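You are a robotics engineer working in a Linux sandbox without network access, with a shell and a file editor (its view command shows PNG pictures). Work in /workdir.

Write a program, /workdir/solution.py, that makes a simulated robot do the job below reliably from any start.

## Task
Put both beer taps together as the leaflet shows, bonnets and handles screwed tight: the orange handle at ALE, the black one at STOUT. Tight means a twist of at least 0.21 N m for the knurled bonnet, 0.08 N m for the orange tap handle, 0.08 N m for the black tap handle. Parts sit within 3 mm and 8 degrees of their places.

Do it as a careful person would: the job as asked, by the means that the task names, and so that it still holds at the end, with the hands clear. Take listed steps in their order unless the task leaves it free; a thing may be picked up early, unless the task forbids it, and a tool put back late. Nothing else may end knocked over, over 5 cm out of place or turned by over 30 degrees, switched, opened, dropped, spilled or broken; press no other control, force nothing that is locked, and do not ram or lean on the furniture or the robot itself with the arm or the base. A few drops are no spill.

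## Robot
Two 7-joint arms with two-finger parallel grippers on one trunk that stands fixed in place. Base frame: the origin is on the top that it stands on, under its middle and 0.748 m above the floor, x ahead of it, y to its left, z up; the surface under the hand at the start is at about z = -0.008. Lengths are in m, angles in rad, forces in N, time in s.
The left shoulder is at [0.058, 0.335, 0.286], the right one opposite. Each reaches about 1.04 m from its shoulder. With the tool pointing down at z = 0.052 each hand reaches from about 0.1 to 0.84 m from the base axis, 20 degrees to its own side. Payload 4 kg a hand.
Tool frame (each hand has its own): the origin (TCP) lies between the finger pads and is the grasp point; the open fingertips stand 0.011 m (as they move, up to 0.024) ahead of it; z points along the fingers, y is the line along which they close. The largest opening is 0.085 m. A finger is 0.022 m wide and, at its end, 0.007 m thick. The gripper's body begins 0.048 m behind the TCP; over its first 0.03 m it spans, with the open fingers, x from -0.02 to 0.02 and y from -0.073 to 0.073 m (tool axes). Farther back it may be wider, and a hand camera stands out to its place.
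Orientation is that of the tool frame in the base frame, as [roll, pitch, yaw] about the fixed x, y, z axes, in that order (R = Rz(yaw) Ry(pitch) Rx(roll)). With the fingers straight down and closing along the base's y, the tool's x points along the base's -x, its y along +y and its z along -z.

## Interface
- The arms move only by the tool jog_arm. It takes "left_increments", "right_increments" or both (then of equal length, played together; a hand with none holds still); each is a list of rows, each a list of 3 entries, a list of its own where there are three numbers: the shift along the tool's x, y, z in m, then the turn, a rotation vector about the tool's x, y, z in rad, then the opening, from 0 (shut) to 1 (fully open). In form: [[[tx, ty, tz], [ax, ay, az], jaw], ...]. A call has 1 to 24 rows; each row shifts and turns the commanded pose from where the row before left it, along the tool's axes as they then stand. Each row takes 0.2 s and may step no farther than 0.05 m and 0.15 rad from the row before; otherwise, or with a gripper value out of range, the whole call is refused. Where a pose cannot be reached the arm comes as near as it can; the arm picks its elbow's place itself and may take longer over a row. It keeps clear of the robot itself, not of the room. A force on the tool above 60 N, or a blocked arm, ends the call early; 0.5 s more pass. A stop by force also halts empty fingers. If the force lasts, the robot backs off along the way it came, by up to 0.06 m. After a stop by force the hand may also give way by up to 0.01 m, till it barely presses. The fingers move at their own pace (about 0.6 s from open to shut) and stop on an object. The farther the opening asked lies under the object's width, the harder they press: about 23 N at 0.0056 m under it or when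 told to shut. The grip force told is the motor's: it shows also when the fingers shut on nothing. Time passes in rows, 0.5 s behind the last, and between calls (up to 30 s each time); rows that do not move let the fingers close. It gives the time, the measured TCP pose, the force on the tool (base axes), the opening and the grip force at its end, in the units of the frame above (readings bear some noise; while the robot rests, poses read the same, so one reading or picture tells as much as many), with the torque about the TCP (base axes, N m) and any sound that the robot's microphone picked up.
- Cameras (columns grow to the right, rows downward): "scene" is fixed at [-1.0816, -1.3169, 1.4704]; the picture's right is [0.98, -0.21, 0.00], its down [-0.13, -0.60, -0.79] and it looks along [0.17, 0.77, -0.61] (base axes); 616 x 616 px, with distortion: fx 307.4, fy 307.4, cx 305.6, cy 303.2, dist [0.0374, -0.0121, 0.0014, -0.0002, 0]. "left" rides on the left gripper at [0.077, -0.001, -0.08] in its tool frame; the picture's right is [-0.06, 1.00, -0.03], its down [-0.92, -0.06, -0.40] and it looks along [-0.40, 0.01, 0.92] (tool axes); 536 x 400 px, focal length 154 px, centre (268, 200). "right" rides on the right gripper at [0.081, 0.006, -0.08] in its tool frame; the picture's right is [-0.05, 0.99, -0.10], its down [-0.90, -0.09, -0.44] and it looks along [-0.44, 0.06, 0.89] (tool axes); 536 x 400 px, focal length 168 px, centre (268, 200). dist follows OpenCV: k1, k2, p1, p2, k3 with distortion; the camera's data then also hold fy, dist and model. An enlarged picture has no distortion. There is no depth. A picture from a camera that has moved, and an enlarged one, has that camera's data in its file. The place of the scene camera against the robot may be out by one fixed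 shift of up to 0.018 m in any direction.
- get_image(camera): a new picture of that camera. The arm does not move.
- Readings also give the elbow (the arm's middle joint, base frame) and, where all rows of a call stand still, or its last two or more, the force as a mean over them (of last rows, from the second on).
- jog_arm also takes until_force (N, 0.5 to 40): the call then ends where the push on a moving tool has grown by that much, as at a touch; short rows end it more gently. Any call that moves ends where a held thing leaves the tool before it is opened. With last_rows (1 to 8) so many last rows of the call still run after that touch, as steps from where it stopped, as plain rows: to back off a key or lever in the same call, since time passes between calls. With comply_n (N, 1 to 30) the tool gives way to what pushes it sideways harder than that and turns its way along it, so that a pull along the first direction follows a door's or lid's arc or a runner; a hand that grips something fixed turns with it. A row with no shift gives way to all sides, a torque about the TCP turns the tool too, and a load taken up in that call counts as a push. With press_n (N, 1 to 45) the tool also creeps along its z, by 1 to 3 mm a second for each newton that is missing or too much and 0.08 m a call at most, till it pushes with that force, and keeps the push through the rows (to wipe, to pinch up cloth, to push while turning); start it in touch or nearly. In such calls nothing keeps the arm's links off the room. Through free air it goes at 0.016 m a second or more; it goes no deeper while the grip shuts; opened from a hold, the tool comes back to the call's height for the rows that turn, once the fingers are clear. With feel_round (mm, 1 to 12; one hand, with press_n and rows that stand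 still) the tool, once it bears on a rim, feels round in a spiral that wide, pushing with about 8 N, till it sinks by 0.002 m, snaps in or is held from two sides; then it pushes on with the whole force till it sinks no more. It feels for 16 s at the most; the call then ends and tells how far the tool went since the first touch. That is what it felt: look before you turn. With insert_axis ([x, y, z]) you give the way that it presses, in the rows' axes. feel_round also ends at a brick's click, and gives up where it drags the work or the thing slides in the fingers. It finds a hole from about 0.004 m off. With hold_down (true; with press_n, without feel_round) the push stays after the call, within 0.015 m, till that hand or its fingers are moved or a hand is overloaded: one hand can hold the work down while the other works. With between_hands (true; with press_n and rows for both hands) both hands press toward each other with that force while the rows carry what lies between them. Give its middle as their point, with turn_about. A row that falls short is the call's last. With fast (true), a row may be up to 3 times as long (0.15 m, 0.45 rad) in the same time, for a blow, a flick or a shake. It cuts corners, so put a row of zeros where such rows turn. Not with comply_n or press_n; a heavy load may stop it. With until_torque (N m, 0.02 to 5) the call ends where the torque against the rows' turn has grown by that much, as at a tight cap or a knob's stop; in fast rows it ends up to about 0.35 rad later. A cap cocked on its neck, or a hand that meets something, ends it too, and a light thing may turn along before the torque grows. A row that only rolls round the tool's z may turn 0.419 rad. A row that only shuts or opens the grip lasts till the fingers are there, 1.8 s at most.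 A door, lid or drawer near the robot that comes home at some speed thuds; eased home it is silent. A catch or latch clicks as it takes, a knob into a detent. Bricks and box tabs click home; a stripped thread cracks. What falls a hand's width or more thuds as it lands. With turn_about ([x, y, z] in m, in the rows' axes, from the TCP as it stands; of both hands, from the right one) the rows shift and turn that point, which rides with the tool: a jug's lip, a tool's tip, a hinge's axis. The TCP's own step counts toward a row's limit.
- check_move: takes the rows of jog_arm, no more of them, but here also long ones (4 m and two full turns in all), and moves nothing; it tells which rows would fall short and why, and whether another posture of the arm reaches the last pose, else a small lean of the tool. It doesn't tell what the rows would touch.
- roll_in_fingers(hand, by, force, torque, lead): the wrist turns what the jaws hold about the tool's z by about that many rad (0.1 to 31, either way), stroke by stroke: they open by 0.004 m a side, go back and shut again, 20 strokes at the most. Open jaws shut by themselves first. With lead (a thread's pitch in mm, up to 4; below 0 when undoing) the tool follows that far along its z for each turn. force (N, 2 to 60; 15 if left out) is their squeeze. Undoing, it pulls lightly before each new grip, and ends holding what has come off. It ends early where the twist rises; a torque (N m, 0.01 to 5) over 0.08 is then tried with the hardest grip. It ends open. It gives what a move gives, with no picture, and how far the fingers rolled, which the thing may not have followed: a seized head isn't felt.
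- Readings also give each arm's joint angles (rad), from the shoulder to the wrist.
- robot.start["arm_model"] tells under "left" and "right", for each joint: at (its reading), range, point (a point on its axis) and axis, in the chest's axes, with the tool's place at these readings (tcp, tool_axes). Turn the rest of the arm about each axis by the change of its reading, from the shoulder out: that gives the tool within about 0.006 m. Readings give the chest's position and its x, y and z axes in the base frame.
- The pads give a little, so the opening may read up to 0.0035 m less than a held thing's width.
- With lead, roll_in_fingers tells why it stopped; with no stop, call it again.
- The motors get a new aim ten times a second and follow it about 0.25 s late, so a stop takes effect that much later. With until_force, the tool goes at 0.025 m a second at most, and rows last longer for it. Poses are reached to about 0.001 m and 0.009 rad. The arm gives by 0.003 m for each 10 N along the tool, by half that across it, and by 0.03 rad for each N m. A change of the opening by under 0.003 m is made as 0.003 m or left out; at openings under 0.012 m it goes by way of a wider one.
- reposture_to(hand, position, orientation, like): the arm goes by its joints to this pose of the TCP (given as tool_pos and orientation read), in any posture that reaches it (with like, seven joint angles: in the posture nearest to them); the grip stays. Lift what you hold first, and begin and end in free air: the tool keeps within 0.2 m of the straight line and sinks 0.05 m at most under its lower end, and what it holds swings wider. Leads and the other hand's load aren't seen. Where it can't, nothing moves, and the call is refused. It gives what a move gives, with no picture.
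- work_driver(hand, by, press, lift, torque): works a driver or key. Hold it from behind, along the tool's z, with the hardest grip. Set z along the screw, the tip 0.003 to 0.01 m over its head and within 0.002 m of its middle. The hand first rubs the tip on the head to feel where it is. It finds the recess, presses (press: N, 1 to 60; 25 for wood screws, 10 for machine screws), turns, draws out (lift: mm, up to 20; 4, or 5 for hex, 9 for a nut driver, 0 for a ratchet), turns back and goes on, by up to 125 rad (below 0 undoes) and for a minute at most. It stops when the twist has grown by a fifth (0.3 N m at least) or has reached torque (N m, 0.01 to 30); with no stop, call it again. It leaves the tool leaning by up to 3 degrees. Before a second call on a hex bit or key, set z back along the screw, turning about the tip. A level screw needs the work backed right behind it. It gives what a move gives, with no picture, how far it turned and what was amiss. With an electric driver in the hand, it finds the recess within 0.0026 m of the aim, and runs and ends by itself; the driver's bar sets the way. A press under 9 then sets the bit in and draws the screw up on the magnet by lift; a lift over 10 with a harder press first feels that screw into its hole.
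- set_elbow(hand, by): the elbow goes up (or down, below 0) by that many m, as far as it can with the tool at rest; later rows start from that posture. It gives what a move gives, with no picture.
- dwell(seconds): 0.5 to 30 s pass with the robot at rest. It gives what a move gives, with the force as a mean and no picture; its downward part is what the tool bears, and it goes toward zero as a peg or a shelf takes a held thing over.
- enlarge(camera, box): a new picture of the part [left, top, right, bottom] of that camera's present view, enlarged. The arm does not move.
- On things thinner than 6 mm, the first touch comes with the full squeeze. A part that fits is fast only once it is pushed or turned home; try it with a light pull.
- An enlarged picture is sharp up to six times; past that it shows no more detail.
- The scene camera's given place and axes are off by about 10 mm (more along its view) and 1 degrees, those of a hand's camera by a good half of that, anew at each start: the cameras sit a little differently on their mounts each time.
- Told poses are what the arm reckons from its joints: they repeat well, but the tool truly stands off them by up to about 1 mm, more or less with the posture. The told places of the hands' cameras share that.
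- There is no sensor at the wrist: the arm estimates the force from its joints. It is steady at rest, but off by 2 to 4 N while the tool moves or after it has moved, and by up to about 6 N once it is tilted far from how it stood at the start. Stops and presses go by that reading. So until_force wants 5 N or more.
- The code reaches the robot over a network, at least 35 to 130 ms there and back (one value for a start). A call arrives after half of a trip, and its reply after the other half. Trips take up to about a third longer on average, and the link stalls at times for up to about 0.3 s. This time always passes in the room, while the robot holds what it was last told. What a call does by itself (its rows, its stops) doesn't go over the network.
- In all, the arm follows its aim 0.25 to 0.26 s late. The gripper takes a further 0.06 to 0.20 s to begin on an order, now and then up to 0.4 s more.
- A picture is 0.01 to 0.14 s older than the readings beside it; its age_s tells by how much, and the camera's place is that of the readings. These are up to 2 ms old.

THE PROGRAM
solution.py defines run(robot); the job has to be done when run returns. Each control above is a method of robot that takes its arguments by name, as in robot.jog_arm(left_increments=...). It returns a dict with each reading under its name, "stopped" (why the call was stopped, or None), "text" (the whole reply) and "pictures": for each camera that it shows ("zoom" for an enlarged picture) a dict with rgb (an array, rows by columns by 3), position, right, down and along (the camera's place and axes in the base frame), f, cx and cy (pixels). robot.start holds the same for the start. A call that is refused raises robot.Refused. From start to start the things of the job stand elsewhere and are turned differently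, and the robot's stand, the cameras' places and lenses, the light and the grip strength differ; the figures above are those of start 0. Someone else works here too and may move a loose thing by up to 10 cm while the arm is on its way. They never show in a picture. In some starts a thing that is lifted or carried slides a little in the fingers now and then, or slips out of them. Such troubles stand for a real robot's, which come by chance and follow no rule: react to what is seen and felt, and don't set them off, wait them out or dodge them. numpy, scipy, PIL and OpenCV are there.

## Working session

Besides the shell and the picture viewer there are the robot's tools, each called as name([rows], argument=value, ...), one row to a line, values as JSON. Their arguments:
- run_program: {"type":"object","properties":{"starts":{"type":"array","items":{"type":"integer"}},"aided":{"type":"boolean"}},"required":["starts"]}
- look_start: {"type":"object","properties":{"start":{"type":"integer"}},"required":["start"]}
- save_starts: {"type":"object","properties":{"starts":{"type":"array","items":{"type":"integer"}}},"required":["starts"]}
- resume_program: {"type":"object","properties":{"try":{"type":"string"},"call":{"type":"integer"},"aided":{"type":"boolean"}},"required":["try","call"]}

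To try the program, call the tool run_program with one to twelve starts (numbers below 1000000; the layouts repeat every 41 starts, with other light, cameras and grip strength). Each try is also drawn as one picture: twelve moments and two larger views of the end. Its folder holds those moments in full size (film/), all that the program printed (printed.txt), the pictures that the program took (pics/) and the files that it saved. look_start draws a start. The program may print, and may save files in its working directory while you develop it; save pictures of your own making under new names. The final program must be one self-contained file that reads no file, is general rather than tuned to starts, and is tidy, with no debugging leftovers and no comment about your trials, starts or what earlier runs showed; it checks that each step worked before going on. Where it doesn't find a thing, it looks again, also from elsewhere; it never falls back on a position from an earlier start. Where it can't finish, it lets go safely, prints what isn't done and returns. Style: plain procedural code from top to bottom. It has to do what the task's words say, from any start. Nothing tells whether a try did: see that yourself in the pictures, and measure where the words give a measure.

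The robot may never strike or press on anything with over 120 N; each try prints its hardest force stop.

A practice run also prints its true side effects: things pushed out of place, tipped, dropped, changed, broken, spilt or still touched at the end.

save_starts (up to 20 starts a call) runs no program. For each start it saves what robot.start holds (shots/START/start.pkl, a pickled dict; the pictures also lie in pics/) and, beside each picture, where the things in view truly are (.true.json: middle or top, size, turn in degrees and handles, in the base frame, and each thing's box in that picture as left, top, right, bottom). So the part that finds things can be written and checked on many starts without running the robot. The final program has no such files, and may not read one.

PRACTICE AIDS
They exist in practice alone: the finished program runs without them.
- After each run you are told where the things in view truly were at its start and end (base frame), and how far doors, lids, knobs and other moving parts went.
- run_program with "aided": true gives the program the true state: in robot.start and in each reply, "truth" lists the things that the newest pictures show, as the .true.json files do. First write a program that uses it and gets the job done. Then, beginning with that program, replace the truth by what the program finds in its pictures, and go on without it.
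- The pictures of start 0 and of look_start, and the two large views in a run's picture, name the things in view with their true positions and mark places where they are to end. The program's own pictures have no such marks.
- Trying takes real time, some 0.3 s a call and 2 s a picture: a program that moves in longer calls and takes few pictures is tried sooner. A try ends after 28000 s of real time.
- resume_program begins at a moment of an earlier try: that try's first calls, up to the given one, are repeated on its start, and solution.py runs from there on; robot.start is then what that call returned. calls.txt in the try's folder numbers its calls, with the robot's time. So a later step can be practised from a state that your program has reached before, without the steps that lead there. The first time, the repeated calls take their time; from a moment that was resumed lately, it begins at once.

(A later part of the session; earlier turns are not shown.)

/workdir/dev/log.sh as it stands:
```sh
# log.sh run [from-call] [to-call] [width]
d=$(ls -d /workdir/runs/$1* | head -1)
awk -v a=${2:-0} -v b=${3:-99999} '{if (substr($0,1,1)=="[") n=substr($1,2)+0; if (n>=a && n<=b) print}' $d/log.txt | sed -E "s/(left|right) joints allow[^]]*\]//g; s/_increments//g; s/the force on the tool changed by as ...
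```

run_program(starts=[21,22,31,33,34,35,36,38,17,27,32,37])

```text
start 21: the program ran to its end; ended at 1014 s after 655 calls; force stops 0; side effects: none; picture: runs/041_start21/film.png
truly, at the start (base frame, m): tap lever middle [0.321, 0.253, 0.034], turned 120.0 degrees; bearing washer middle [0.267, 0.233, 0.026], turned 136.0 degrees; tap lever middle [0.244, -0.259, 0.034], turned 92.0 degrees; bearing washer middle [0.187, -0.252, 0.026], turned 101.0 degrees; brass collar middle [0.383, -0.252, 0.003], turned -135.0 degrees; knurled bonnet middle [0.186, 0.137, 0.007], turned 35.0 degrees; orange tap handle middle [0.23, -0.36, 0.027], turned 108.0 degrees; knurled bonnet middle [0.212, -0.188, 0.007], turned -122.0 degrees; black tap handle middle [0.47, 0.12, 0.01], turned -16.0 degrees; tap leaflet middle [0.539, -0.174, 0.139], turned -89.0 degrees; drying board middle [0.317, 0.202, 0.013], turned -60.0 degrees; drying board middle [0.218, -0.303, 0.013], turned -88.0 degrees
truly, at the end (base frame, m): tap lever middle [0.313, 0.244, 0.036], turned 120.0 degrees; brass collar middle [0.144, -0.029, 0.003], turned 153.0 degrees; tap lever middle [0.268, -0.004, 0.088], turned 90.0 degrees; bearing washer middle [0.187, -0.252, 0.026], turned 101.0 degrees; brass collar middle [0.383, -0.252, 0.003], turned -135.0 degrees; knurled bonnet middle [0.186, 0.137, 0.007], turned 35.0 degrees; orange tap handle middle [0.23, -0.36, 0.027], turned 108.0 degrees; knurled bonnet middle [0.212, -0.188, 0.007], turned -122.0 degrees; black tap handle middle [0.47, 0.12, 0.01], turned -16.0 degrees; drying board middle [0.218, -0.303, 0.013], turned -88.0 degrees; tap leaflet middle [0.539, -0.174, 0.139], turned -89.0 degrees
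RuntimeError: too many attempts

start 22: the program ran to its end; ended at 1218 s after 581 calls; force stops 0; side effects: none; picture: runs/041_start22/film.png
truly, at the start (base frame, m): tap lever middle [0.354, -0.301, 0.031], turned -77.0 degrees; bearing washer middle [0.417, -0.297, 0.022], turned 103.0 degrees; brass collar middle [0.273, -0.017, 0.003], turned 130.0 degrees; tap lever middle [0.216, 0.237, 0.031], turned -64.0 degrees; bearing washer middle [0.275, 0.259, 0.022], turned -64.0 degrees; brass collar middle [0.208, -0.242, -0.002], turned -79.0 degrees; knurled bonnet middle [0.397, -0.256, 0.02], turned 64.0 degrees; orange tap handle middle [0.378, -0.444, 0.005], turned -87.0 degrees; knurled bonnet middle [0.213, -0.193, 0.002], turned 99.0 degrees; black tap handle middle [0.41, 0.13, 0.005], turned 168.0 degrees; drying board middle [0.373, -0.249, 0.008], turned 103.0 degrees; tap leaflet middle [0.625, 0.121, 0.136], turned -99.0 degrees; drying board middle [0.22, 0.293, 0.008], turned 120.0 degrees
truly, at the end (base frame, m): tap lever middle [0.316, 0.07, 0.09], turned -96.0 degrees; brass collar middle [0.313, -0.051, 0.1], turned 57.0 degrees; brass collar middle [0.316, 0.07, 0.1], turned -50.0 degrees; knurled bonnet middle [0.316, 0.069, 0.086], turned -96.0 degrees; orange tap handle middle [0.316, 0.07, 0.161], turned 162.0 degrees; knurled bonnet middle [0.313, -0.051, 0.086], turned -79.0 degrees; black tap handle middle [0.313, -0.051, 0.161], turned 110.0 degrees; drying board middle [0.373, -0.249, 0.008], turned 103.0 degrees
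ALE is put together.
STOUT is put together.

start 31: the program ran to its end; ended at 1313 s after 651 calls; force stops 0; side effects: none; picture: runs/041_start31/film.png
truly, at the start (base frame, m): tap lever middle [0.35, 0.292, 0.036], turned -89.0 degrees; bearing washer middle [0.291, 0.302, 0.028], turned -88.0 degrees; brass collar middle [0.408, 0.319, 0.005], turned -23.0 degrees; tap lever middle [0.423, -0.157, 0.036], turned 101.0 degrees; bearing washer middle [0.363, -0.159, 0.028], turned -84.0 degrees; brass collar middle [0.418, -0.352, 0.005], turned -40.0 degrees; knurled bonnet middle [0.167, 0.242, 0.008], turned -140.0 degrees; orange tap handle middle [0.384, -0.377, 0.012], turned 30.0 degrees; knurled bonnet middle [0.352, -0.202, 0.026], turned -63.0 degrees; black tap handle middle [0.361, 0.13, 0.02], turned -140.0 degrees; tap leaflet middle [0.629, -0.066, 0.143], turned -79.0 degrees; drying board middle [0.402, -0.206, 0.015], turned -79.0 degrees; drying board middle [0.321, 0.248, 0.015], turned -90.0 degrees
truly, at the end (base frame, m): brass collar middle [0.313, -0.04, 0.102], turned -79.0 degrees; tap lever middle [0.313, -0.04, 0.092], turned -87.0 degrees; bearing washer middle [0.3, 0.073, 0.091], turned -55.0 degrees; brass collar middle [0.3, 0.073, 0.102], turned 27.0 degrees; knurled bonnet middle [0.313, -0.04, 0.088], turned -10.0 degrees; orange tap handle middle [0.3, 0.073, 0.159], turned 120.0 degrees; knurled bonnet middle [0.299, 0.073, 0.088], turned 135.0 degrees; black tap handle middle [0.313, -0.04, 0.159], turned -102.0 degrees; drying board middle [0.402, -0.206, 0.015], turned -79.0 degrees; tap leaflet middle [0.629, -0.066, 0.143], turned -79.0 degrees
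ALE is put together.
STOUT is put together.

start 33: the program ran to its end; ended at 1233 s after 585 calls; force stops 0; side effects: none; picture: runs/041_start33/film.png
truly, at the start (base frame, m): tap lever middle [0.2, -0.23, 0.029], turned -135.0 degrees; bearing washer middle [0.233, -0.276, 0.021], turned -153.0 degrees; brass collar middle [0.275, 0.313, 0.016], turned -142.0 degrees; tap lever middle [0.181, 0.224, 0.029], turned -101.0 degrees; bearing washer middle [0.233, 0.201, 0.021], turned -98.0 degrees; brass collar middle [0.41, -0.228, -0.001], turned 179.0 degrees; knurled bonnet middle [0.142, 0.287, 0.002], turned -118.0 degrees; orange tap handle middle [0.442, -0.282, 0.005], turned -4.0 degrees; knurled bonnet middle [0.223, 0.273, 0.019], turned 156.0 degrees; black tap handle middle [0.246, 0.156, 0.005], turned 110.0 degrees; tap leaflet middle [0.54, 0.097, 0.133], turned -77.0 degrees; drying board middle [0.219, 0.257, 0.008], turned 75.0 degrees; drying board middle [0.249, -0.22, 0.008], turned 45.0 degrees
truly, at the end (base frame, m): tap lever middle [0.301, -0.043, 0.081], turned -92.0 degrees; brass collar middle [0.3, -0.043, 0.09], turned -172.0 degrees; brass collar middle [0.298, 0.064, 0.09], turned -141.0 degrees; knurled bonnet middle [0.3, -0.043, 0.078], turned 156.0 degrees; orange tap handle middle [0.298, 0.064, 0.145], turned 138.0 degrees; knurled bonnet middle [0.298, 0.064, 0.078], turned -21.0 degrees; black tap handle middle [0.301, -0.043, 0.145], turned 147.0 degrees; drying board middle [0.25, -0.22, 0.008], turned 45.0 degrees
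ALE is put together.
STOUT is put together.

start 34: the program ran to its end; ended at 1282 s after 683 calls; force stops 0; side effects: none; picture: runs/041_start34/film.png
truly, at the start (base frame, m): bearing washer middle [0.228, -0.283, 0.023], turned 80.0 degrees; brass collar middle [0.372, -0.076, 0.0], turned 40.0 degrees; tap lever middle [0.363, 0.29, 0.032], turned 63.0 degrees; bearing washer middle [0.314, 0.327, 0.023], turned -132.0 degrees; brass collar middle [0.187, -0.347, 0.0], turned -133.0 degrees; orange tap handle middle [0.428, 0.202, 0.007], turned 175.0 degrees; knurled bonnet middle [0.123, -0.148, 0.003], turned 30.0 degrees; black tap handle middle [0.291, 0.1, 0.011], turned -2.0 degrees; tap leaflet middle [0.542, -0.107, 0.123], turned -94.0 degrees; drying board middle [0.316, 0.264, 0.01], turned -117.0 degrees; drying board middle [0.205, -0.225, 0.01], turned 84.0 degrees
truly, at the end (base frame, m): tap lever middle [0.27, -0.059, 0.088], turned -95.0 degrees; brass collar middle [0.272, 0.056, 0.098], turned 51.0 degrees; brass collar middle [0.27, -0.06, 0.098], turned -115.0 degrees; knurled bonnet middle [0.27, -0.059, 0.085], turned -29.0 degrees; orange tap handle middle [0.272, 0.056, 0.156], turned 10.0 degrees; knurled bonnet middle [0.272, 0.056, 0.085], turned -21.0 degrees; black tap handle middle [0.27, -0.059, 0.156], turned 99.0 degrees; drying board middle [0.316, 0.264, 0.01], turned -117.0 degrees
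ALE is put together.
STOUT is put together.

start 35: the program ran to its end; ended at 1461 s after 677 calls; force stops 0; side effects: none; picture: runs/041_start35/film.png
truly, at the start (base frame, m): tap lever middle [0.297, 0.357, 0.038], turned 94.0 degrees; bearing washer middle [0.235, 0.363, 0.029], turned 95.0 degrees; brass collar middle [0.336, -0.035, 0.005], turned 54.0 degrees; tap lever middle [0.257, -0.115, 0.038], turned 86.0 degrees; bearing washer middle [0.196, -0.101, 0.029], turned -91.0 degrees; brass collar middle [0.31, -0.171, 0.005], turned 173.0 degrees; orange tap handle middle [0.262, -0.335, 0.012], turned -89.0 degrees; knurled bonnet middle [0.206, -0.211, 0.027], turned 50.0 degrees; black tap handle middle [0.252, 0.207, 0.012], turned 85.0 degrees; tap leaflet middle [0.488, 0.039, 0.128], turned -95.0 degrees; drying board middle [0.27, 0.309, 0.015], turned -86.0 degrees; drying board middle [0.223, -0.159, 0.015], turned -94.0 degrees
truly, at the end (base frame, m): brass collar middle [0.239, -0.011, 0.106], turned 83.0 degrees; tap lever middle [0.242, 0.108, 0.096], turned 84.0 degrees; bearing washer middle [0.242, 0.107, 0.095], turned -48.0 degrees; brass collar middle [0.242, 0.107, 0.106], turned 173.0 degrees; knurled bonnet middle [0.242, 0.108, 0.092], turned -96.0 degrees; orange tap handle middle [0.242, 0.108, 0.166], turned 11.0 degrees; knurled bonnet middle [0.239, -0.011, 0.092], turned 175.0 degrees; black tap handle middle [0.239, -0.011, 0.166], turned -83.0 degrees; tap leaflet middle [0.488, 0.039, 0.128], turned -95.0 degrees; drying board middle [0.27, 0.309, 0.015], turned -86.0 degrees
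ALE is put together.
STOUT is put together.

start 36: the program ran to its end; ended at 1266 s after 641 calls; force stops 0; side effects: none; picture: runs/041_start36/film.png
truly, at the start (base frame, m): tap lever middle [0.232, -0.386, 0.025], turned -94.0 degrees; bearing washer middle [0.287, -0.399, 0.017], turned -103.0 degrees; brass collar middle [0.419, -0.119, -0.004], turned -164.0 degrees; tap lever middle [0.367, 0.124, 0.025], turned -78.0 degrees; bearing washer middle [0.423, 0.126, 0.017], turned -72.0 degrees; brass collar middle [0.367, -0.257, -0.004], turned 54.0 degrees; knurled bonnet middle [0.19, 0.264, -0.001], turned 141.0 degrees; orange tap handle middle [0.202, -0.349, 0.017], turned 109.0 degrees; knurled bonnet middle [0.155, -0.248, -0.001], turned -17.0 degrees; black tap handle middle [0.306, -0.257, 0.013], turned 54.0 degrees; tap leaflet middle [0.605, -0.053, 0.119], turned -106.0 degrees; drying board middle [0.386, 0.17, 0.005], turned 102.0 degrees; drying board middle [0.263, -0.347, 0.005], turned 86.0 degrees
truly, at the end (base frame, m): brass collar middle [0.296, -0.078, 0.087], turned -149.0 degrees; tap lever middle [0.303, 0.029, 0.078], turned -97.0 degrees; bearing washer middle [0.302, 0.029, 0.077], turned -91.0 degrees; brass collar middle [0.302, 0.029, 0.087], turned 107.0 degrees; knurled bonnet middle [0.302, 0.029, 0.074], turned 86.0 degrees; orange tap handle middle [0.303, 0.029, 0.141], turned -37.0 degrees; knurled bonnet middle [0.296, -0.078, 0.074], turned -90.0 degrees; black tap handle middle [0.296, -0.078, 0.141], turned 62.0 degrees; drying board middle [0.386, 0.17, 0.005], turned 102.0 degrees
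ALE is put together.
STOUT is put together.

start 38: the program ran to its end; ended at 1271 s after 653 calls; force stops 0; side effects: none; picture: runs/041_start38/film.png
truly, at the start (base frame, m): tap lever middle [0.361, 0.272, 0.035], turned 72.0 degrees; bearing washer middle [0.308, 0.3, 0.026], turned -116.0 degrees; brass collar middle [0.423, 0.102, 0.003], turned 94.0 degrees; tap lever middle [0.263, -0.284, 0.035], turned 107.0 degrees; bearing washer middle [0.204, -0.295, 0.026], turned -88.0 degrees; brass collar middle [0.232, -0.332, 0.021], turned -106.0 degrees; knurled bonnet middle [0.22, 0.236, 0.007], turned -168.0 degrees; orange tap handle middle [0.344, -0.31, 0.018], turned -57.0 degrees; knurled bonnet middle [0.306, -0.152, 0.007], turned 98.0 degrees; black tap handle middle [0.311, 0.123, 0.01], turned 80.0 degrees; drying board middle [0.319, 0.239, 0.013], turned -108.0 degrees; tap leaflet middle [0.636, 0.052, 0.134], turned -95.0 degrees
truly, at the end (base frame, m): brass collar middle [0.306, 0.046, 0.1], turned 84.0 degrees; tap lever middle [0.301, -0.069, 0.091], turned 84.0 degrees; brass collar middle [0.301, -0.069, 0.1], turned -90.0 degrees; knurled bonnet middle [0.301, -0.069, 0.087], turned -113.0 degrees; orange tap handle middle [0.306, 0.045, 0.158], turned -154.0 degrees; knurled bonnet middle [0.306, 0.045, 0.087], turned -108.0 degrees; black tap handle middle [0.301, -0.069, 0.158], turned 86.0 degrees; drying board middle [0.251, -0.335, 0.013], turned -70.0 degrees
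ALE is put together.
STOUT is put together.

start 17: the program ran to its end; ended at 1148 s after 583 calls; force stops 0; side effects: none; picture: runs/041_start17/film.png
truly, at the start (base frame, m): tap lever middle [0.358, 0.362, 0.036], turned 76.0 degrees; bearing washer middle [0.298, 0.389, 0.027], turned -113.0 degrees; brass collar middle [0.301, 0.244, 0.021], turned 73.0 degrees; tap lever middle [0.306, -0.174, 0.036], turned 86.0 degrees; bearing washer middle [0.243, -0.159, 0.027], turned 88.0 degrees; brass collar middle [0.372, -0.287, 0.002], turned -163.0 degrees; knurled bonnet middle [0.177, 0.254, 0.006], turned 22.0 degrees; orange tap handle middle [0.294, -0.351, 0.009], turned -84.0 degrees; knurled bonnet middle [0.175, -0.214, 0.006], turned 55.0 degrees; black tap handle middle [0.386, 0.239, 0.019], turned -64.0 degrees; tap leaflet middle [0.572, -0.106, 0.121], turned -77.0 degrees; drying board middle [0.315, 0.324, 0.013], turned -104.0 degrees; drying board middle [0.271, -0.22, 0.013], turned -94.0 degrees
truly, at the end (base frame, m): brass collar middle [0.275, -0.044, 0.107], turned 30.0 degrees; tap lever middle [0.278, 0.079, 0.097], turned 85.0 degrees; bearing washer middle [0.278, 0.079, 0.095], turned 111.0 degrees; brass collar middle [0.278, 0.079, 0.107], turned -121.0 degrees; knurled bonnet middle [0.275, -0.044, 0.093], turned 101.0 degrees; orange tap handle middle [0.278, 0.079, 0.169], turned -133.0 degrees; knurled bonnet middle [0.278, 0.079, 0.093], turned 70.0 degrees; black tap handle middle [0.275, -0.044, 0.169], turned -133.0 degrees; drying board middle [0.271, -0.22, 0.013], turned -94.0 degrees; tap leaflet middle [0.572, -0.106, 0.121], turned -77.0 degrees
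ALE is put together.
STOUT is put together.

start 27: the program ran to its end; ended at 1226 s after 587 calls; force stops 0; side effects: none; picture: runs/041_start27/film.png
truly, at the start (base frame, m): tap lever middle [0.263, 0.421, 0.027], turned 109.0 degrees; bearing washer middle [0.205, 0.411, 0.019], turned 89.0 degrees; brass collar middle [0.378, 0.283, -0.004], turned 162.0 degrees; tap lever middle [0.287, -0.158, 0.027], turned -79.0 degrees; bearing washer middle [0.228, -0.154, 0.019], turned 88.0 degrees; brass collar middle [0.432, -0.118, -0.004], turned 97.0 degrees; knurled bonnet middle [0.173, 0.338, -0.001], turned -160.0 degrees; orange tap handle middle [0.383, -0.18, 0.003], turned -38.0 degrees; knurled bonnet middle [0.166, -0.162, -0.001], turned -45.0 degrees; black tap handle middle [0.342, 0.252, 0.003], turned -86.0 degrees; tap leaflet middle [0.609, 0.036, 0.114], turned -73.0 degrees; drying board middle [0.263, -0.204, 0.006], turned -84.0 degrees; drying board middle [0.25, 0.37, 0.006], turned -71.0 degrees
truly, at the end (base frame, m): brass collar middle [0.298, 0.02, 0.092], turned 136.0 degrees; tap lever middle [0.291, 0.133, 0.083], turned -90.0 degrees; bearing washer middle [0.291, 0.133, 0.081], turned 130.0 degrees; brass collar middle [0.292, 0.132, 0.092], turned 130.0 degrees; knurled bonnet middle [0.298, 0.02, 0.079], turned 63.0 degrees; orange tap handle middle [0.291, 0.133, 0.149], turned -29.0 degrees; knurled bonnet middle [0.291, 0.133, 0.079], turned -87.0 degrees; black tap handle middle [0.298, 0.02, 0.149], turned 163.0 degrees; drying board middle [0.263, -0.204, 0.006], turned -84.0 degrees
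ALE is put together.
STOUT is put together.

start 32: the program ran to its end; ended at 1184 s after 598 calls; force stops 0; side effects: none; picture: runs/041_start32/film.png
truly, at the start (base frame, m): tap lever middle [0.254, 0.203, 0.032], turned 94.0 degrees; bearing washer middle [0.194, 0.214, 0.023], turned 101.0 degrees; brass collar middle [0.235, 0.27, -0.001], turned -3.0 degrees; tap lever middle [0.31, -0.279, 0.032], turned -92.0 degrees; bearing washer middle [0.25, -0.265, 0.023], turned -90.0 degrees; brass collar middle [0.325, -0.107, -0.001], turned -100.0 degrees; knurled bonnet middle [0.214, 0.127, 0.021], turned -110.0 degrees; orange tap handle middle [0.36, -0.369, 0.015], turned 41.0 degrees; knurled bonnet middle [0.167, -0.271, 0.003], turned -81.0 degrees; black tap handle middle [0.237, 0.056, 0.021], turned -46.0 degrees; tap leaflet middle [0.544, -0.035, 0.127], turned -93.0 degrees; drying board middle [0.222, 0.158, 0.009], turned -92.0 degrees; drying board middle [0.277, -0.322, 0.009], turned -94.0 degrees
truly, at the end (base frame, m): brass collar middle [0.207, -0.141, 0.099], turned -15.0 degrees; tap lever middle [0.212, -0.024, 0.089], turned -96.0 degrees; bearing washer middle [0.207, -0.141, 0.088], turned -90.0 degrees; knurled bonnet middle [0.212, -0.024, 0.085], turned -28.0 degrees; orange tap handle middle [0.212, -0.023, 0.158], turned 33.0 degrees; knurled bonnet middle [0.207, -0.141, 0.085], turned -58.0 degrees; black tap handle middle [0.207, -0.141, 0.158], turned 54.0 degrees; drying board middle [0.222, 0.158, 0.009], turned -92.0 degrees
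ALE is put together.
STOUT is put together.

start 37: the program ran to its end; ended at 1333 s after 655 calls; force stops 0; side effects: none; picture: runs/041_start37/film.png
truly, at the start (base frame, m): bearing washer middle [0.236, -0.402, 0.021], turned 95.0 degrees; brass collar middle [0.182, -0.269, 0.015], turned -148.0 degrees; tap lever middle [0.282, 0.133, 0.03], turned 116.0 degrees; bearing washer middle [0.341, 0.156, 0.021], turned -78.0 degrees; brass collar middle [0.345, -0.356, -0.004], turned 32.0 degrees; orange tap handle middle [0.373, -0.271, 0.003], turned -112.0 degrees; knurled bonnet middle [0.226, -0.184, 0.003], turned -56.0 degrees; black tap handle middle [0.202, -0.328, 0.022], turned 41.0 degrees; tap leaflet middle [0.506, 0.047, 0.123], turned -89.0 degrees; drying board middle [0.208, -0.343, 0.007], turned 86.0 degrees; drying board middle [0.285, 0.189, 0.007], turned 120.0 degrees
truly, at the end (base frame, m): tap lever middle [0.25, -0.118, 0.089], turned 90.0 degrees; brass collar middle [0.25, -0.118, 0.099], turned -135.0 degrees; brass collar middle [0.243, 0.003, 0.099], turned 120.0 degrees; knurled bonnet middle [0.242, 0.003, 0.085], turned -154.0 degrees; orange tap handle middle [0.242, 0.003, 0.161], turned 148.0 degrees; knurled bonnet middle [0.249, -0.118, 0.085], turned 54.0 degrees; black tap handle middle [0.25, -0.118, 0.161], turned 37.0 degrees; drying board middle [0.208, -0.343, 0.007], turned 86.0 degrees; tap leaflet middle [0.506, 0.047, 0.123], turned -89.0 degrees
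ALE is put together.
STOUT is put together.
```

```bash
cd /workdir; cp -r src /tmp/src_041; sh dev/log.sh 041_start21 186 420 230 | grep -v "^\[[0-9]* [0-9]*\] \. \(reposture\|set_elbow\)" | cut -c1-230 | head -120
```

```text
[190 279] . {left: 11} p [0.3299, 0.2202, 0.3907] F [0.4, 0.6, 0.6] M [-0.03, 0.14, -0.09] gap 0.0192 0.0 el0 | 
[194 286] . {right: 9} p [0.3913, -0.0562, 0.3343] F [-0.8, 0.2, 0.5] M [-0.16, -0.28, -0.14] gap 0.0851 0.0 el2 | 
[200 291] . {right: 16} p [0.1598, -0.3444, 0.3334] F [1.4, 0.8, 0.5] M [-0.17, 0.3, -0.02] gap 0.0851 0.1 el7 | 
[207 294] . {right: 9} p [0.3243, -0.3636, 0.3257] F [-0.6, 0.0, 0.3] M [-0.1, -0.03, 0.03] gap 0.0851 0.0 el1 | 
[211 294] > find_parts [6] -> None 
 black handle p [470.5 121.3 9.3] z [-0.96 0.277 0.04 ] score 0.62 seen 3.2
 washer p [ 187.5 -250.8 24.8] z [ 0.014 -0.031 0.999] score 0.78 seen 3.2
 washer p [267.5 233.6 26.4] z [ 0.008 -0.034 0.999] score 0.76 seen 3.5
 collar p [143.9 -27.9 2.7] z [ 0.029 -0.035 0.999] score 0.74 seen 6.3
 collar p [ 383.8 -251. 2. ] z [-0.018 -0.009 1. ] score 0.71 seen 5.5
 bonnet p [ 212.8 -186.2 6.6] z [ 0.011 -0.007 1. ] score 0.73 seen 5.0
 bonnet p [186.6 137.4 7.7] z [-0.001 -0.008 1. ] score 0.70 seen 5.0
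 lever p [267.7 -3.7 87.7] z [-0.009 -0.002 1. ] score 0.70 seen 1.0
 board p [317.4 202.8 16.3] z [ 0. -0. 1.] score 1.49 seen 4.2
 board p [ 218.7 -302. 17.9] z [0. 0. 1.] score 1.39 seen 3.4
[211 294] > plan_pick -> None 
[213 330] . {right: 22} p [0.0423, -0.2375, 0.3296] F [-0.2, 1.1, -0.1] M [-0.16, 0.01, 0.03] gap 0.0851 0.1 el19 | 
[220 337] . {right: 21} p [0.277, -0.4491, 0.3285] F [-0.3, 0.8, 0.0] M [-0.28, 0.05, 0.06] gap 0.0851 0.1 el20 | 
[227 343] . {right: 14} p [0.0701, -0.4214, 0.3288] F [-0.2, 0.0, 0.1] M [0.1, -0.07, 0.04] gap 0.0851 0.0 el30 | 
[234 352] . {right: 21} p [0.33, -0.2193, 0.3903] F [-0.3, 0.2, 0.7] M [-0.09, 0.06, 0.09] gap 0.0851 0.0 el2 | 
[238 361] . {left: 19} p [0.0977, 0.2297, 0.34] F [2.8, 0.8, -0.4] M [0.12, 0.36, 0.03] gap 0.0192 0.1 el6 | 
[245 368] . {left: 20} p [0.2723, 0.505, 0.3407] F [1.1, -0.6, 0.5] M [0.26, -0.03, 0.02] gap 0.0192 0.0 el5 | 
[252 372] . {left: 14} p [0.0211, 0.4459, 0.3417] F [2.0, 0.8, 0.3] M [0.12, 0.41, 0.01] gap 0.0192 0.1 el33 | 
[256 372] > find_parts [6] -> None 
 black handle p [470.5 121.3 9.3] z [-0.96 0.277 0.04 ] score 0.62 seen 3.2
 washer p [ 187.5 -250.8 24.8] z [ 0.014 -0.031 0.999] score 0.78 seen 3.2
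 washer p [267.5 233.6 26.4] z [ 0.008 -0.034 0.999] score 0.76 seen 3.5
 collar p [143.9 -27.9 2.7] z [ 0.029 -0.035 0.999] score 0.74 seen 6.3
 collar p [ 383.8 -251. 2. ] z [-0.018 -0.009 1. ] score 0.71 seen 5.5
 bonnet p [ 212.8 -186.2 6.6] z [ 0.011 -0.007 1. ] score 0.73 seen 5.0
 bonnet p [186.6 137.4 7.7] z [-0.001 -0.008 1. ] score 0.70 seen 5.0
 lever p [267.7 -3.7 87.7] z [-0.009 -0.002 1. ] score 0.70 seen 1.0
 board p [ 218.6 -303.2 18.9] z [-0. -0. 1.] score 1.38 seen 3.1
 board p [316.3 202.9 16.6] z [-0. -0. 1.] score 1.53 seen 2.3
[256 372] > plan_pick -> None 
[257 406] > NO TRAVEL <genexpr> left [0.0217 0.4466 0.3413] [ 0.1171 -0.0297 0.3455] [ 0. 0. -1.]
[258 407] > NO TRAVEL <genexpr> left [0.0217 0.4465 0.3413] [ 0.058 -0.0833 0.3455] [ 0. 0. -1.]
[259 408] > NO TRAVEL <genexpr> left [0.0217 0.4465 0.3413] [0.0742 0.0121 0.3374] [ 0. 0. -1.]
[260 409] > NO TRAVEL <genexpr> left [0.0217 0.4465 0.3413] [ 0.0742 -0.0693 0.3374] [ 0. 0. -1.]
[261 410] > NO TRAVEL <genexpr> left [0.0217 0.4465 0.3413] [ 0.0356 -0.0297 0.3374] [ 0. 0. -1.]
[262 411] > NO TRAVEL <genexpr> left [0.0217 0.4465 0.3413] [ 0.1711 -0.037 0.4155] [ 0. 0. -1.]
[263 412] > NO TRAVEL <genexpr> left [0.0217 0.4465 0.3413] [ 0.0914 -0.0401 0.4155] [ 0. 0. -1.]
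[264 413] > NO TRAVEL <genexpr> left [0.0217 0.4465 0.3413] [ 0.1104 -0.0063 0.406 ] [ 0. 0. -1.]
[265 414] > NO TRAVEL <genexpr> left [0.0217 0.4465 0.3413] [0.0885 0.0106 0.406 ] [ 0. 0. -1.]
[266 415] > NO TRAVEL <genexpr> left [0.0217 0.4465 0.3413] [ 0.1252 -0.0298 0.406 ] [ 0. 0. -1.]
[267 416] > NO TRAVEL <genexpr> left [0.0217 0.4465 0.3413] [0.0949 0.0026 0.4942] [ 0. 0. -1.]
[268 416] > NO TRAVEL <genexpr> left [0.0217 0.4465 0.3413] [0.073 0.0196 0.4942] [ 0. 0. -1.]
[269 418] > NO TRAVEL <genexpr> left [0.0217 0.4465 0.3413] [0.0467 0.028 0.4942] [ 0. 0. -1.]
[270 418] > NO TRAVEL <genexpr> left [0.0217 0.4465 0.3413] [ 0.1533 -0.0339 0.4942] [ 0. 0. -1.]
[271 419] > NO TRAVEL <genexpr> left [0.0217 0.4465 0.3413] [ 0.198 -0.0836 0.4942] [ 0.0649 -0.384 -0.9211]
[274 426] . {left: 23} p [0.338, 0.2407, 0.345] F [1.4, 0.8, 0.7] M [-0.07, 0.34, 0.09] gap 0.0192 0.0 el1 | 
[280 429] . {left: 10} p [0.1717, 0.2358, 0.345] F [2.4, 0.3, 0.8] M [0.2, 0.41, -0.02] gap 0.0192 0.1 el18 | 
[287 436] . {left: 19} p [0.3297, 0.2193, 0.3903] F [0.1, 0.3, -0.7] M [-0.08, 0.08, -0.02] gap 0.0192 0.1 el1 | 
[291 442] . {right: 7} p [0.2906, -0.1568, 0.3339] F [-0.4, 0.4, 0.0] M [-0.3, -0.11, 0.08] gap 0.0851 0.1 el0 | 
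[297 448] . {right: 24} p [0.208, -0.3091, 0.3335] F [-0.5, 2.1, 0.7] M [-0.37, 0.06, -0.09] gap 0.0851 0.1 el4 | 
[298 450] . {right: 7} p [0.1963, -0.3326, 0.3347] F [0.1, 0.5, -0.2] M [-0.1, 0.13, -0.04] gap 0.0851 0.1 el4 | 
[304 454] . {right: 10} p [0.396, -0.315, 0.3336] F [-1.3, -0.4, -1.5] M [-0.16, -0.19, -0.06] gap 0.0851 0.0 el1 | 
[308 454] > find_parts [5] -> None 
 black handle p [470.5 121.3 9.3] z [-0.96 0.277 0.04 ] score 0.62 seen 3.2
 washer p [ 187.5 -250.8 24.8] z [ 0.014 -0.031 0.999] score 0.78 seen 3.2
 washer p [267.5 233.6 26.4] z [ 0.008 -0.034 0.999] score 0.76 seen 3.5
 collar p [143.9 -27.9 2.7] z [ 0.029 -0.035 0.999] score 0.74 seen 6.3
 collar p [ 383.8 -251. 2. ] z [-0.018 -0.009 1. ] score 0.71 seen 5.5
 bonnet p [ 212.8 -186.2 6.6] z [ 0.011 -0.007 1. ] score 0.73 seen 5.0
 bonnet p [186.6 137.4 7.7] z [-0.001 -0.008 1. ] score 0.70 seen 5.0
 lever p [267.7 -3.7 87.7] z [-0.009 -0.002 1. ] score 0.70 seen 1.0
 board p [ 218.7 -302.1 17.8] z [0. 0. 1.] score 1.41 seen 3.4
 board p [317.8 202.1 17.4] z [-0. -0. 1.] score 1.54 seen 3.1
 orange handle p [ 230.5 -359.3 26.5] z [0.964 0.262 0.034] score 0.53 seen 3.0
[308 454] > plan_pick -> None 
[310 488] . {right: 14} p [0.4442, 0.0694, 0.3333] F [-0.7, 0.7, 0.8] M [-0.11, -0.27, -0.05] gap 0.0851 0.1 el6 | 
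[317 493] . {right: 16} p [0.2965, -0.3279, 0.3337] F [0.5, 1.5, -0.4] M [-0.33, 0.24, -0.1] gap 0.0851 0.1 el1 | 
[323 496] . {right: 8} p [0.4356, -0.3294, 0.3257] F [-0.2, 0.4, -0.4] M [-0.16, 0.05, -0.08] gap 0.0851 0.0 el0 | 
[329 502] . {right: 24} p [0.3354, -0.224, 0.3887] F [0.7, -0.1, -0.2] M [0.06, 0.03, -0.07] gap 0.0851 0.0 el0 | 
[330 503] . {right: 4} p [0.3305, -0.2205, 0.3916] F [-0.4, 0.6, 0.8] M [0.02, -0.19, -0.1] gap 0.0851 0.0 el0 | 
[334 511] . {left: 13} p [0.1473, 0.1104, 0.3377] F [2.4, 1.4, -0.6] M [-0.07, 0.53, -0.02] gap 0.0192 0.0 el3 | 
[340 516] . {left: 16} p [0.3762, 0.3565, 0.3448] F [1.6, 0.7, 0.3] M [-0.08, 0.16, -0.09] gap 0.0192 0.2 el0 | 
[346 519] . {left: 10} p [0.1564, 0.3565, 0.3449] F [2.5, 0.9, 0.4] M [0.0, 0.42, 0.0] gap 0.0192 0.0 el9 | 
[350 519] > find_parts [6] -> None 
 black handle p [470.5 121.3 9.3] z [-0.96 0.277 0.04 ] score 0.62 seen 3.2
 washer p [ 187.5 -250.8 24.8] z [ 0.014 -0.031 0.999] score 0.78 seen 3.2
 washer p [267.5 233.6 26.4] z [ 0.008 -0.034 0.999] score 0.76 seen 3.5
 collar p [143.9 -27.9 2.7] z [ 0.029 -0.035 0.999] score 0.74 seen 6.3
 collar p [ 383.8 -251. 2. ] z [-0.018 -0.009 1. ] score 0.71 seen 5.5
 bonnet p [ 212.8 -186.2 6.6] z [ 0.011 -0.007 1. ] score 0.73 seen 5.0
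 bonnet p [186.6 137.4 7.7] z [-0.001 -0.008 1. ] score 0.70 seen 5.0
 lever p [267.7 -3.7 87.7] z [-0.009 -0.002 1. ] score 0.70 seen 1.0
 orange handle p [ 230.5 -359.3 26.5] z [0.964 0.262 0.034] score 0.53 seen 3.0
 board p [316.9 201.7 16.6] z [ 0. -0. 1.] score 1.48 seen 5.2
 board p [ 218.3 -301.9 17.1] z [-0. -0. 1.] score 1.45 seen 2.7
[350 519] > plan_pick -> None 
[353 555] . {left: 22} p [0.097, 0.2305, 0.3413] F [1.5, 0.7, 0.0] M [0.07, 0.35, -0.01] gap 0.0192 0.0 el5 | 
[360 561] . {left: 20} p [0.2754, 0.5041, 0.3405] F [1.5, -0.9, -0.2] M [0.32, 0.29, -0.02] gap 0.0192 0.0 el6 | 
[367 566] . {left: 14} p [0.0204, 0.447, 0.3405] F [3.0, 0.2, -0.4] M [0.32, 0.49, -0.02] gap 0.0192 0.0 el34 | 
[374 574] . {left: 19} p [0.3294, 0.2189, 0.3899] F [1.0, 0.3, 0.2] M [-0.08, 0.15, 0.04] gap 0.0192 0.0 el9 | 
[378 584] . {right: 16} p [0.0704, -0.2392, 0.3286] F [0.9, 0.3, 0.5] M [-0.01, 0.11, -0.04] gap 0.0851 0.0 el13 | 
[385 591] . {right: 20} p [0.2698, -0.477, 0.3288] F [-0.6, 0.9, 0.0] M [-0.31, -0.06, -0.15] gap 0.0851 0.1 el10 | 
[392 596] . {right: 16} p [0.0704, -0.4201, 0.3286] F [0.1, 0.7, 0.5] M [-0.14, -0.05, -0.07] gap 0.0851 0.1 el26 | 
[396 596] > find_parts [6] -> None 
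 black handle p [470.5 121.3 9.3] z [-0.96 0.277 0.04 ] score 0.62 seen 3.2
 washer p [ 187.5 -250.8 24.8] z [ 0.014 -0.031 0.999] score 0.78 seen 3.2
 washer p [267.5 233.6 26.4] z [ 0.008 -0.034 0.999] score 0.76 seen 3.5
 collar p [143.9 -27.9 2.7] z [ 0.029 -0.035 0.999] score 0.74 seen 6.3
 collar p [ 383.8 -251. 2. ] z [-0.018 -0.009 1. ] score 0.71 seen 5.5
 bonnet p [ 212.8 -186.2 6.6] z [ 0.011 -0.007 1. ] score 0.73 seen 5.0
 bonnet p [186.6 137.4 7.7] z [-0.001 -0.008 1. ] score 0.70 seen 5.0
 lever p [267.7 -3.7 87.7] z [-0.009 -0.002 1. ] score 0.70 seen 1.0
 orange handle p [ 230.5 -359.3 26.5] z [0.964 0.262 0.034] score 0.53 seen 3.0
 board p [ 218. -303.3 18.7] z [-0. -0. 1.] score 1.39 seen 3.0
 board p [316.6 202.1 16.4] z [-0. -0. 1.] score 1.55 seen 2.4
 lever p [300.2 289.4 13.4] z [-0.872 -0.483 0.084] score 0.34 seen 3.2
[396 596] > plan_pick -> None 
[399 632] . {right: 21} p [0.3304, -0.2207, 0.3916] F [-1.1, 0.3, -0.7] M [-0.23, -0.02, -0.06] gap 0.0851 0.0 el2 | 
[403 640] . {left: 11} p [0.2655, 0.2434, 0.1392] F [2.5, 0.4, 1.6] M [0.03, 0.36, 0.19] gap 0.0192 0.0 el1 | 
[406 644] . {left: 13} p [0.2824, 0.3068, 0.1392] F [0.9, -0.2, -0.3] M [0.09, 0.05, 0.09] gap 0.0192 0.2 el0 | 
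[407 644] > inspect left <lever p [301.6 290.1 15.5] z [-0.862 -0.505 0.038] score 0.34 seen 3.2> -> True 
[407 644] > plan_pick -> None 
[407 644] > plan_pick -> None 
[407 644] > plan_pick -> left <lever p [206.4 345.1 15.5] z [-0.862 -0.505 0.038] score 0.34 seen 3.2> <grip p [209. 329. 30.] z [-0.38 0.6 -0.71] gap 21 cost 2.20> 
[407 644] > plan_pick -> left <lever p [246.6 385.4 15.5] z [-0.862 -0.505 0.038] score 0.34 seen 3.2> <grip p [247. 373. 34.] z [-0.28 0.41 -0.87] gap 21 cost 2.01> 
```

```bash
cd /workdir && sh dev/log.sh 041_start21 95 186 200 | grep -v "\] \. " | head -50
```

```text
[105 133] > find_parts [6] -> None 
 board p [317.5 201.9 16.6] z [ 0. -0. 1.] score 1.29 seen 3.9
 board p [ 218.2 -301.8 16.6] z [-0. -0. 1.] score 1.24 seen 3.9
 black handle p [470.5 121.3 9.3] z [-0.96 0.277 0.04 ] score 0.62 seen 3.2
 lever p [321.3 253.3 32.9] z [ 0.007 -0.004 1. ] score 0.64 seen 2.3
 lever p [ 244.5 -258.5 33. ] z [-0.001 -0.007 1. ] score 0.60 seen 2.5
 washer p [ 187.5 -250.8 24.8] z [ 0.014 -0.031 0.999] score 0.78 seen 3.2
 washer p [267.5 233.6 26.4] z [ 0.008 -0.034 0.999] score 0.76 seen 3.5
 collar p [143.9 -27.9 2.7] z [ 0.029 -0.035 0.999] score 0.74 seen 6.3
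 collar p [ 383.8 -251. 2. ] z [-0.018 -0.009 1. ] score 0.71 seen 5.5
 bonnet p [ 212.8 -186.2 6.6] z [ 0.011 -0.007 1. ] score 0.73 seen 5.0
 bonnet p [186.6 137.4 7.7] z [-0.001 -0.008 1. ] score 0.70 seen 5.0
[105 133] CHECKPOINT 105 INSTALL ALE lever
[105 133] > plan_pick -> left <lever p [321.3 253.3 32.9] z [ 0.007 -0.004 1. ] score 0.64 seen 2.3> <grip p [321. 253. 61.] z [-0.01 0. -1. ] gap 21 cost 0.34> 
[105 133] > plan_pick -> left <lever p [321.3 253.3 32.9] z [ 0.007 -0.004 1. ] score 0.64 seen 2.3> <grip p [321. 253. 61.] z [-0.01 0. -1. ] gap 21 cost 0.34> 
[116 182] > inspect left <lever p [320.9 252.9 33.3] z [ 0. -0. 1.] score 0.64 seen 2.3> -> True 
[116 182] > plan_pick -> left <lever p [320.9 252.9 33.3] z [ 0. -0. 1.] score 0.64 seen 2.3> <grip p [321. 253. 61.] z [-0. 0. -1.] gap 21 cost 0.35> 
[119 186] fit grasp lever moved [-0.1 -0. 0. ] turn [ 0.2 -0.1 -0. ] score 0.70 seen 0.75
[121 191] > grasp -> True 
[122 193] > STOP move pick stopped in row 9 (left hand): the held thing left the tool
[122 193] > pick -> False 
[140 204] > find_parts [3] -> None 
 board p [ 218.2 -301.8 16.6] z [-0. -0. 1.] score 1.24 seen 3.9
 black handle p [470.5 121.3 9.3] z [-0.96 0.277 0.04 ] score 0.62 seen 3.2
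 lever p [ 244.5 -258.5 33. ] z [-0.001 -0.007 1. ] score 0.60 seen 2.5
 washer p [ 187.5 -250.8 24.8] z [ 0.014 -0.031 0.999] score 0.78 seen 3.2
 washer p [267.5 233.6 26.4] z [ 0.008 -0.034 0.999] score 0.76 seen 3.5
 collar p [143.9 -27.9 2.7] z [ 0.029 -0.035 0.999] score 0.74 seen 6.3
 collar p [ 383.8 -251. 2. ] z [-0.018 -0.009 1. ] score 0.71 seen 5.5
 bonnet p [ 212.8 -186.2 6.6] z [ 0.011 -0.007 1. ] score 0.73 seen 5.0
 bonnet p [186.6 137.4 7.7] z [-0.001 -0.008 1. ] score 0.70 seen 5.0
 board p [317.4 202.4 15.8] z [ 0. -0. 1.] score 1.51 seen 3.4
[140 204] > tidy_up left -> None 
[140 204] > plan_pick -> left <lever p [ 244.5 -258.5 33. ] z [-0.001 -0.007 1. ] score 0.60 seen 2.5> <grip p [ 245. -259. 61.] z [ 0. 0.01 -1. ] gap 21 cost 0.02> 
[140 204] > plan_pick -> left <lever p [ 244.5 -258.5 33. ] z [-0.001 -0.007 1. ] score 0.60 seen 2.5> <grip p [ 245. -259. 61.] z [ 0. 0.01 -1. ] gap 21 cost 0.02> 
[146 233] > inspect left <lever p [ 244.1 -258.8 33.5] z [0. 0. 1.] score 0.60 seen 2.5> -> True 
[146 233] > plan_pick -> left <lever p [ 244.1 -258.8 33.5] z [0. 0. 1.] score 0.60 seen 2.5> <grip p [ 244. -259. 61.] z [-0. -0. -1.] gap 21 cost 0.00> 
[149 236] fit grasp lever moved [-0.1 -0.1 0. ] turn [ 0. -0.1 -0. ] score 0.70 seen 0.71
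[151 241] > grasp -> True 
[153 243] > fit_load -> <lever p [ 244.5 -258.9 88.9] z [-0.002 -0.001 1. ] score 0.69 seen 0.7> moved [-0.1 -0.1 0.1] turn 0
[153 243] > pick -> True 
[156 246] > fit_load -> <lever p [267.5 -3.7 146.3] z [0.011 0.005 1. ] score 0.67 seen 0.7> moved [-0. 0.2 -0.1] turn 0
[156 246] fit line_up neck moved [-0.4 0.4 0. ] score 0.65 seen 1.00 
[160 251] > line_up left ALE [0. 0. 0.] -> True (<lever p [-0.1 0.1 27.7] z [-0.004 0.002 -1. ] score 0.70 seen 0.7>, rise 28.4)
[161 255] > lower left ALE -> True 
[163 258] > put_on left ALE -> True 
[169 263] > see_on_tap left ALE lever -> <lever p [267.7 -3.7 87.7] z [-0.009 -0.002 1. ] score 0.70 seen 1.0> rise 0.5 off [-0. -0.2]
[169 263] CHECKPOINT 169 INSTALL STOUT lever
```

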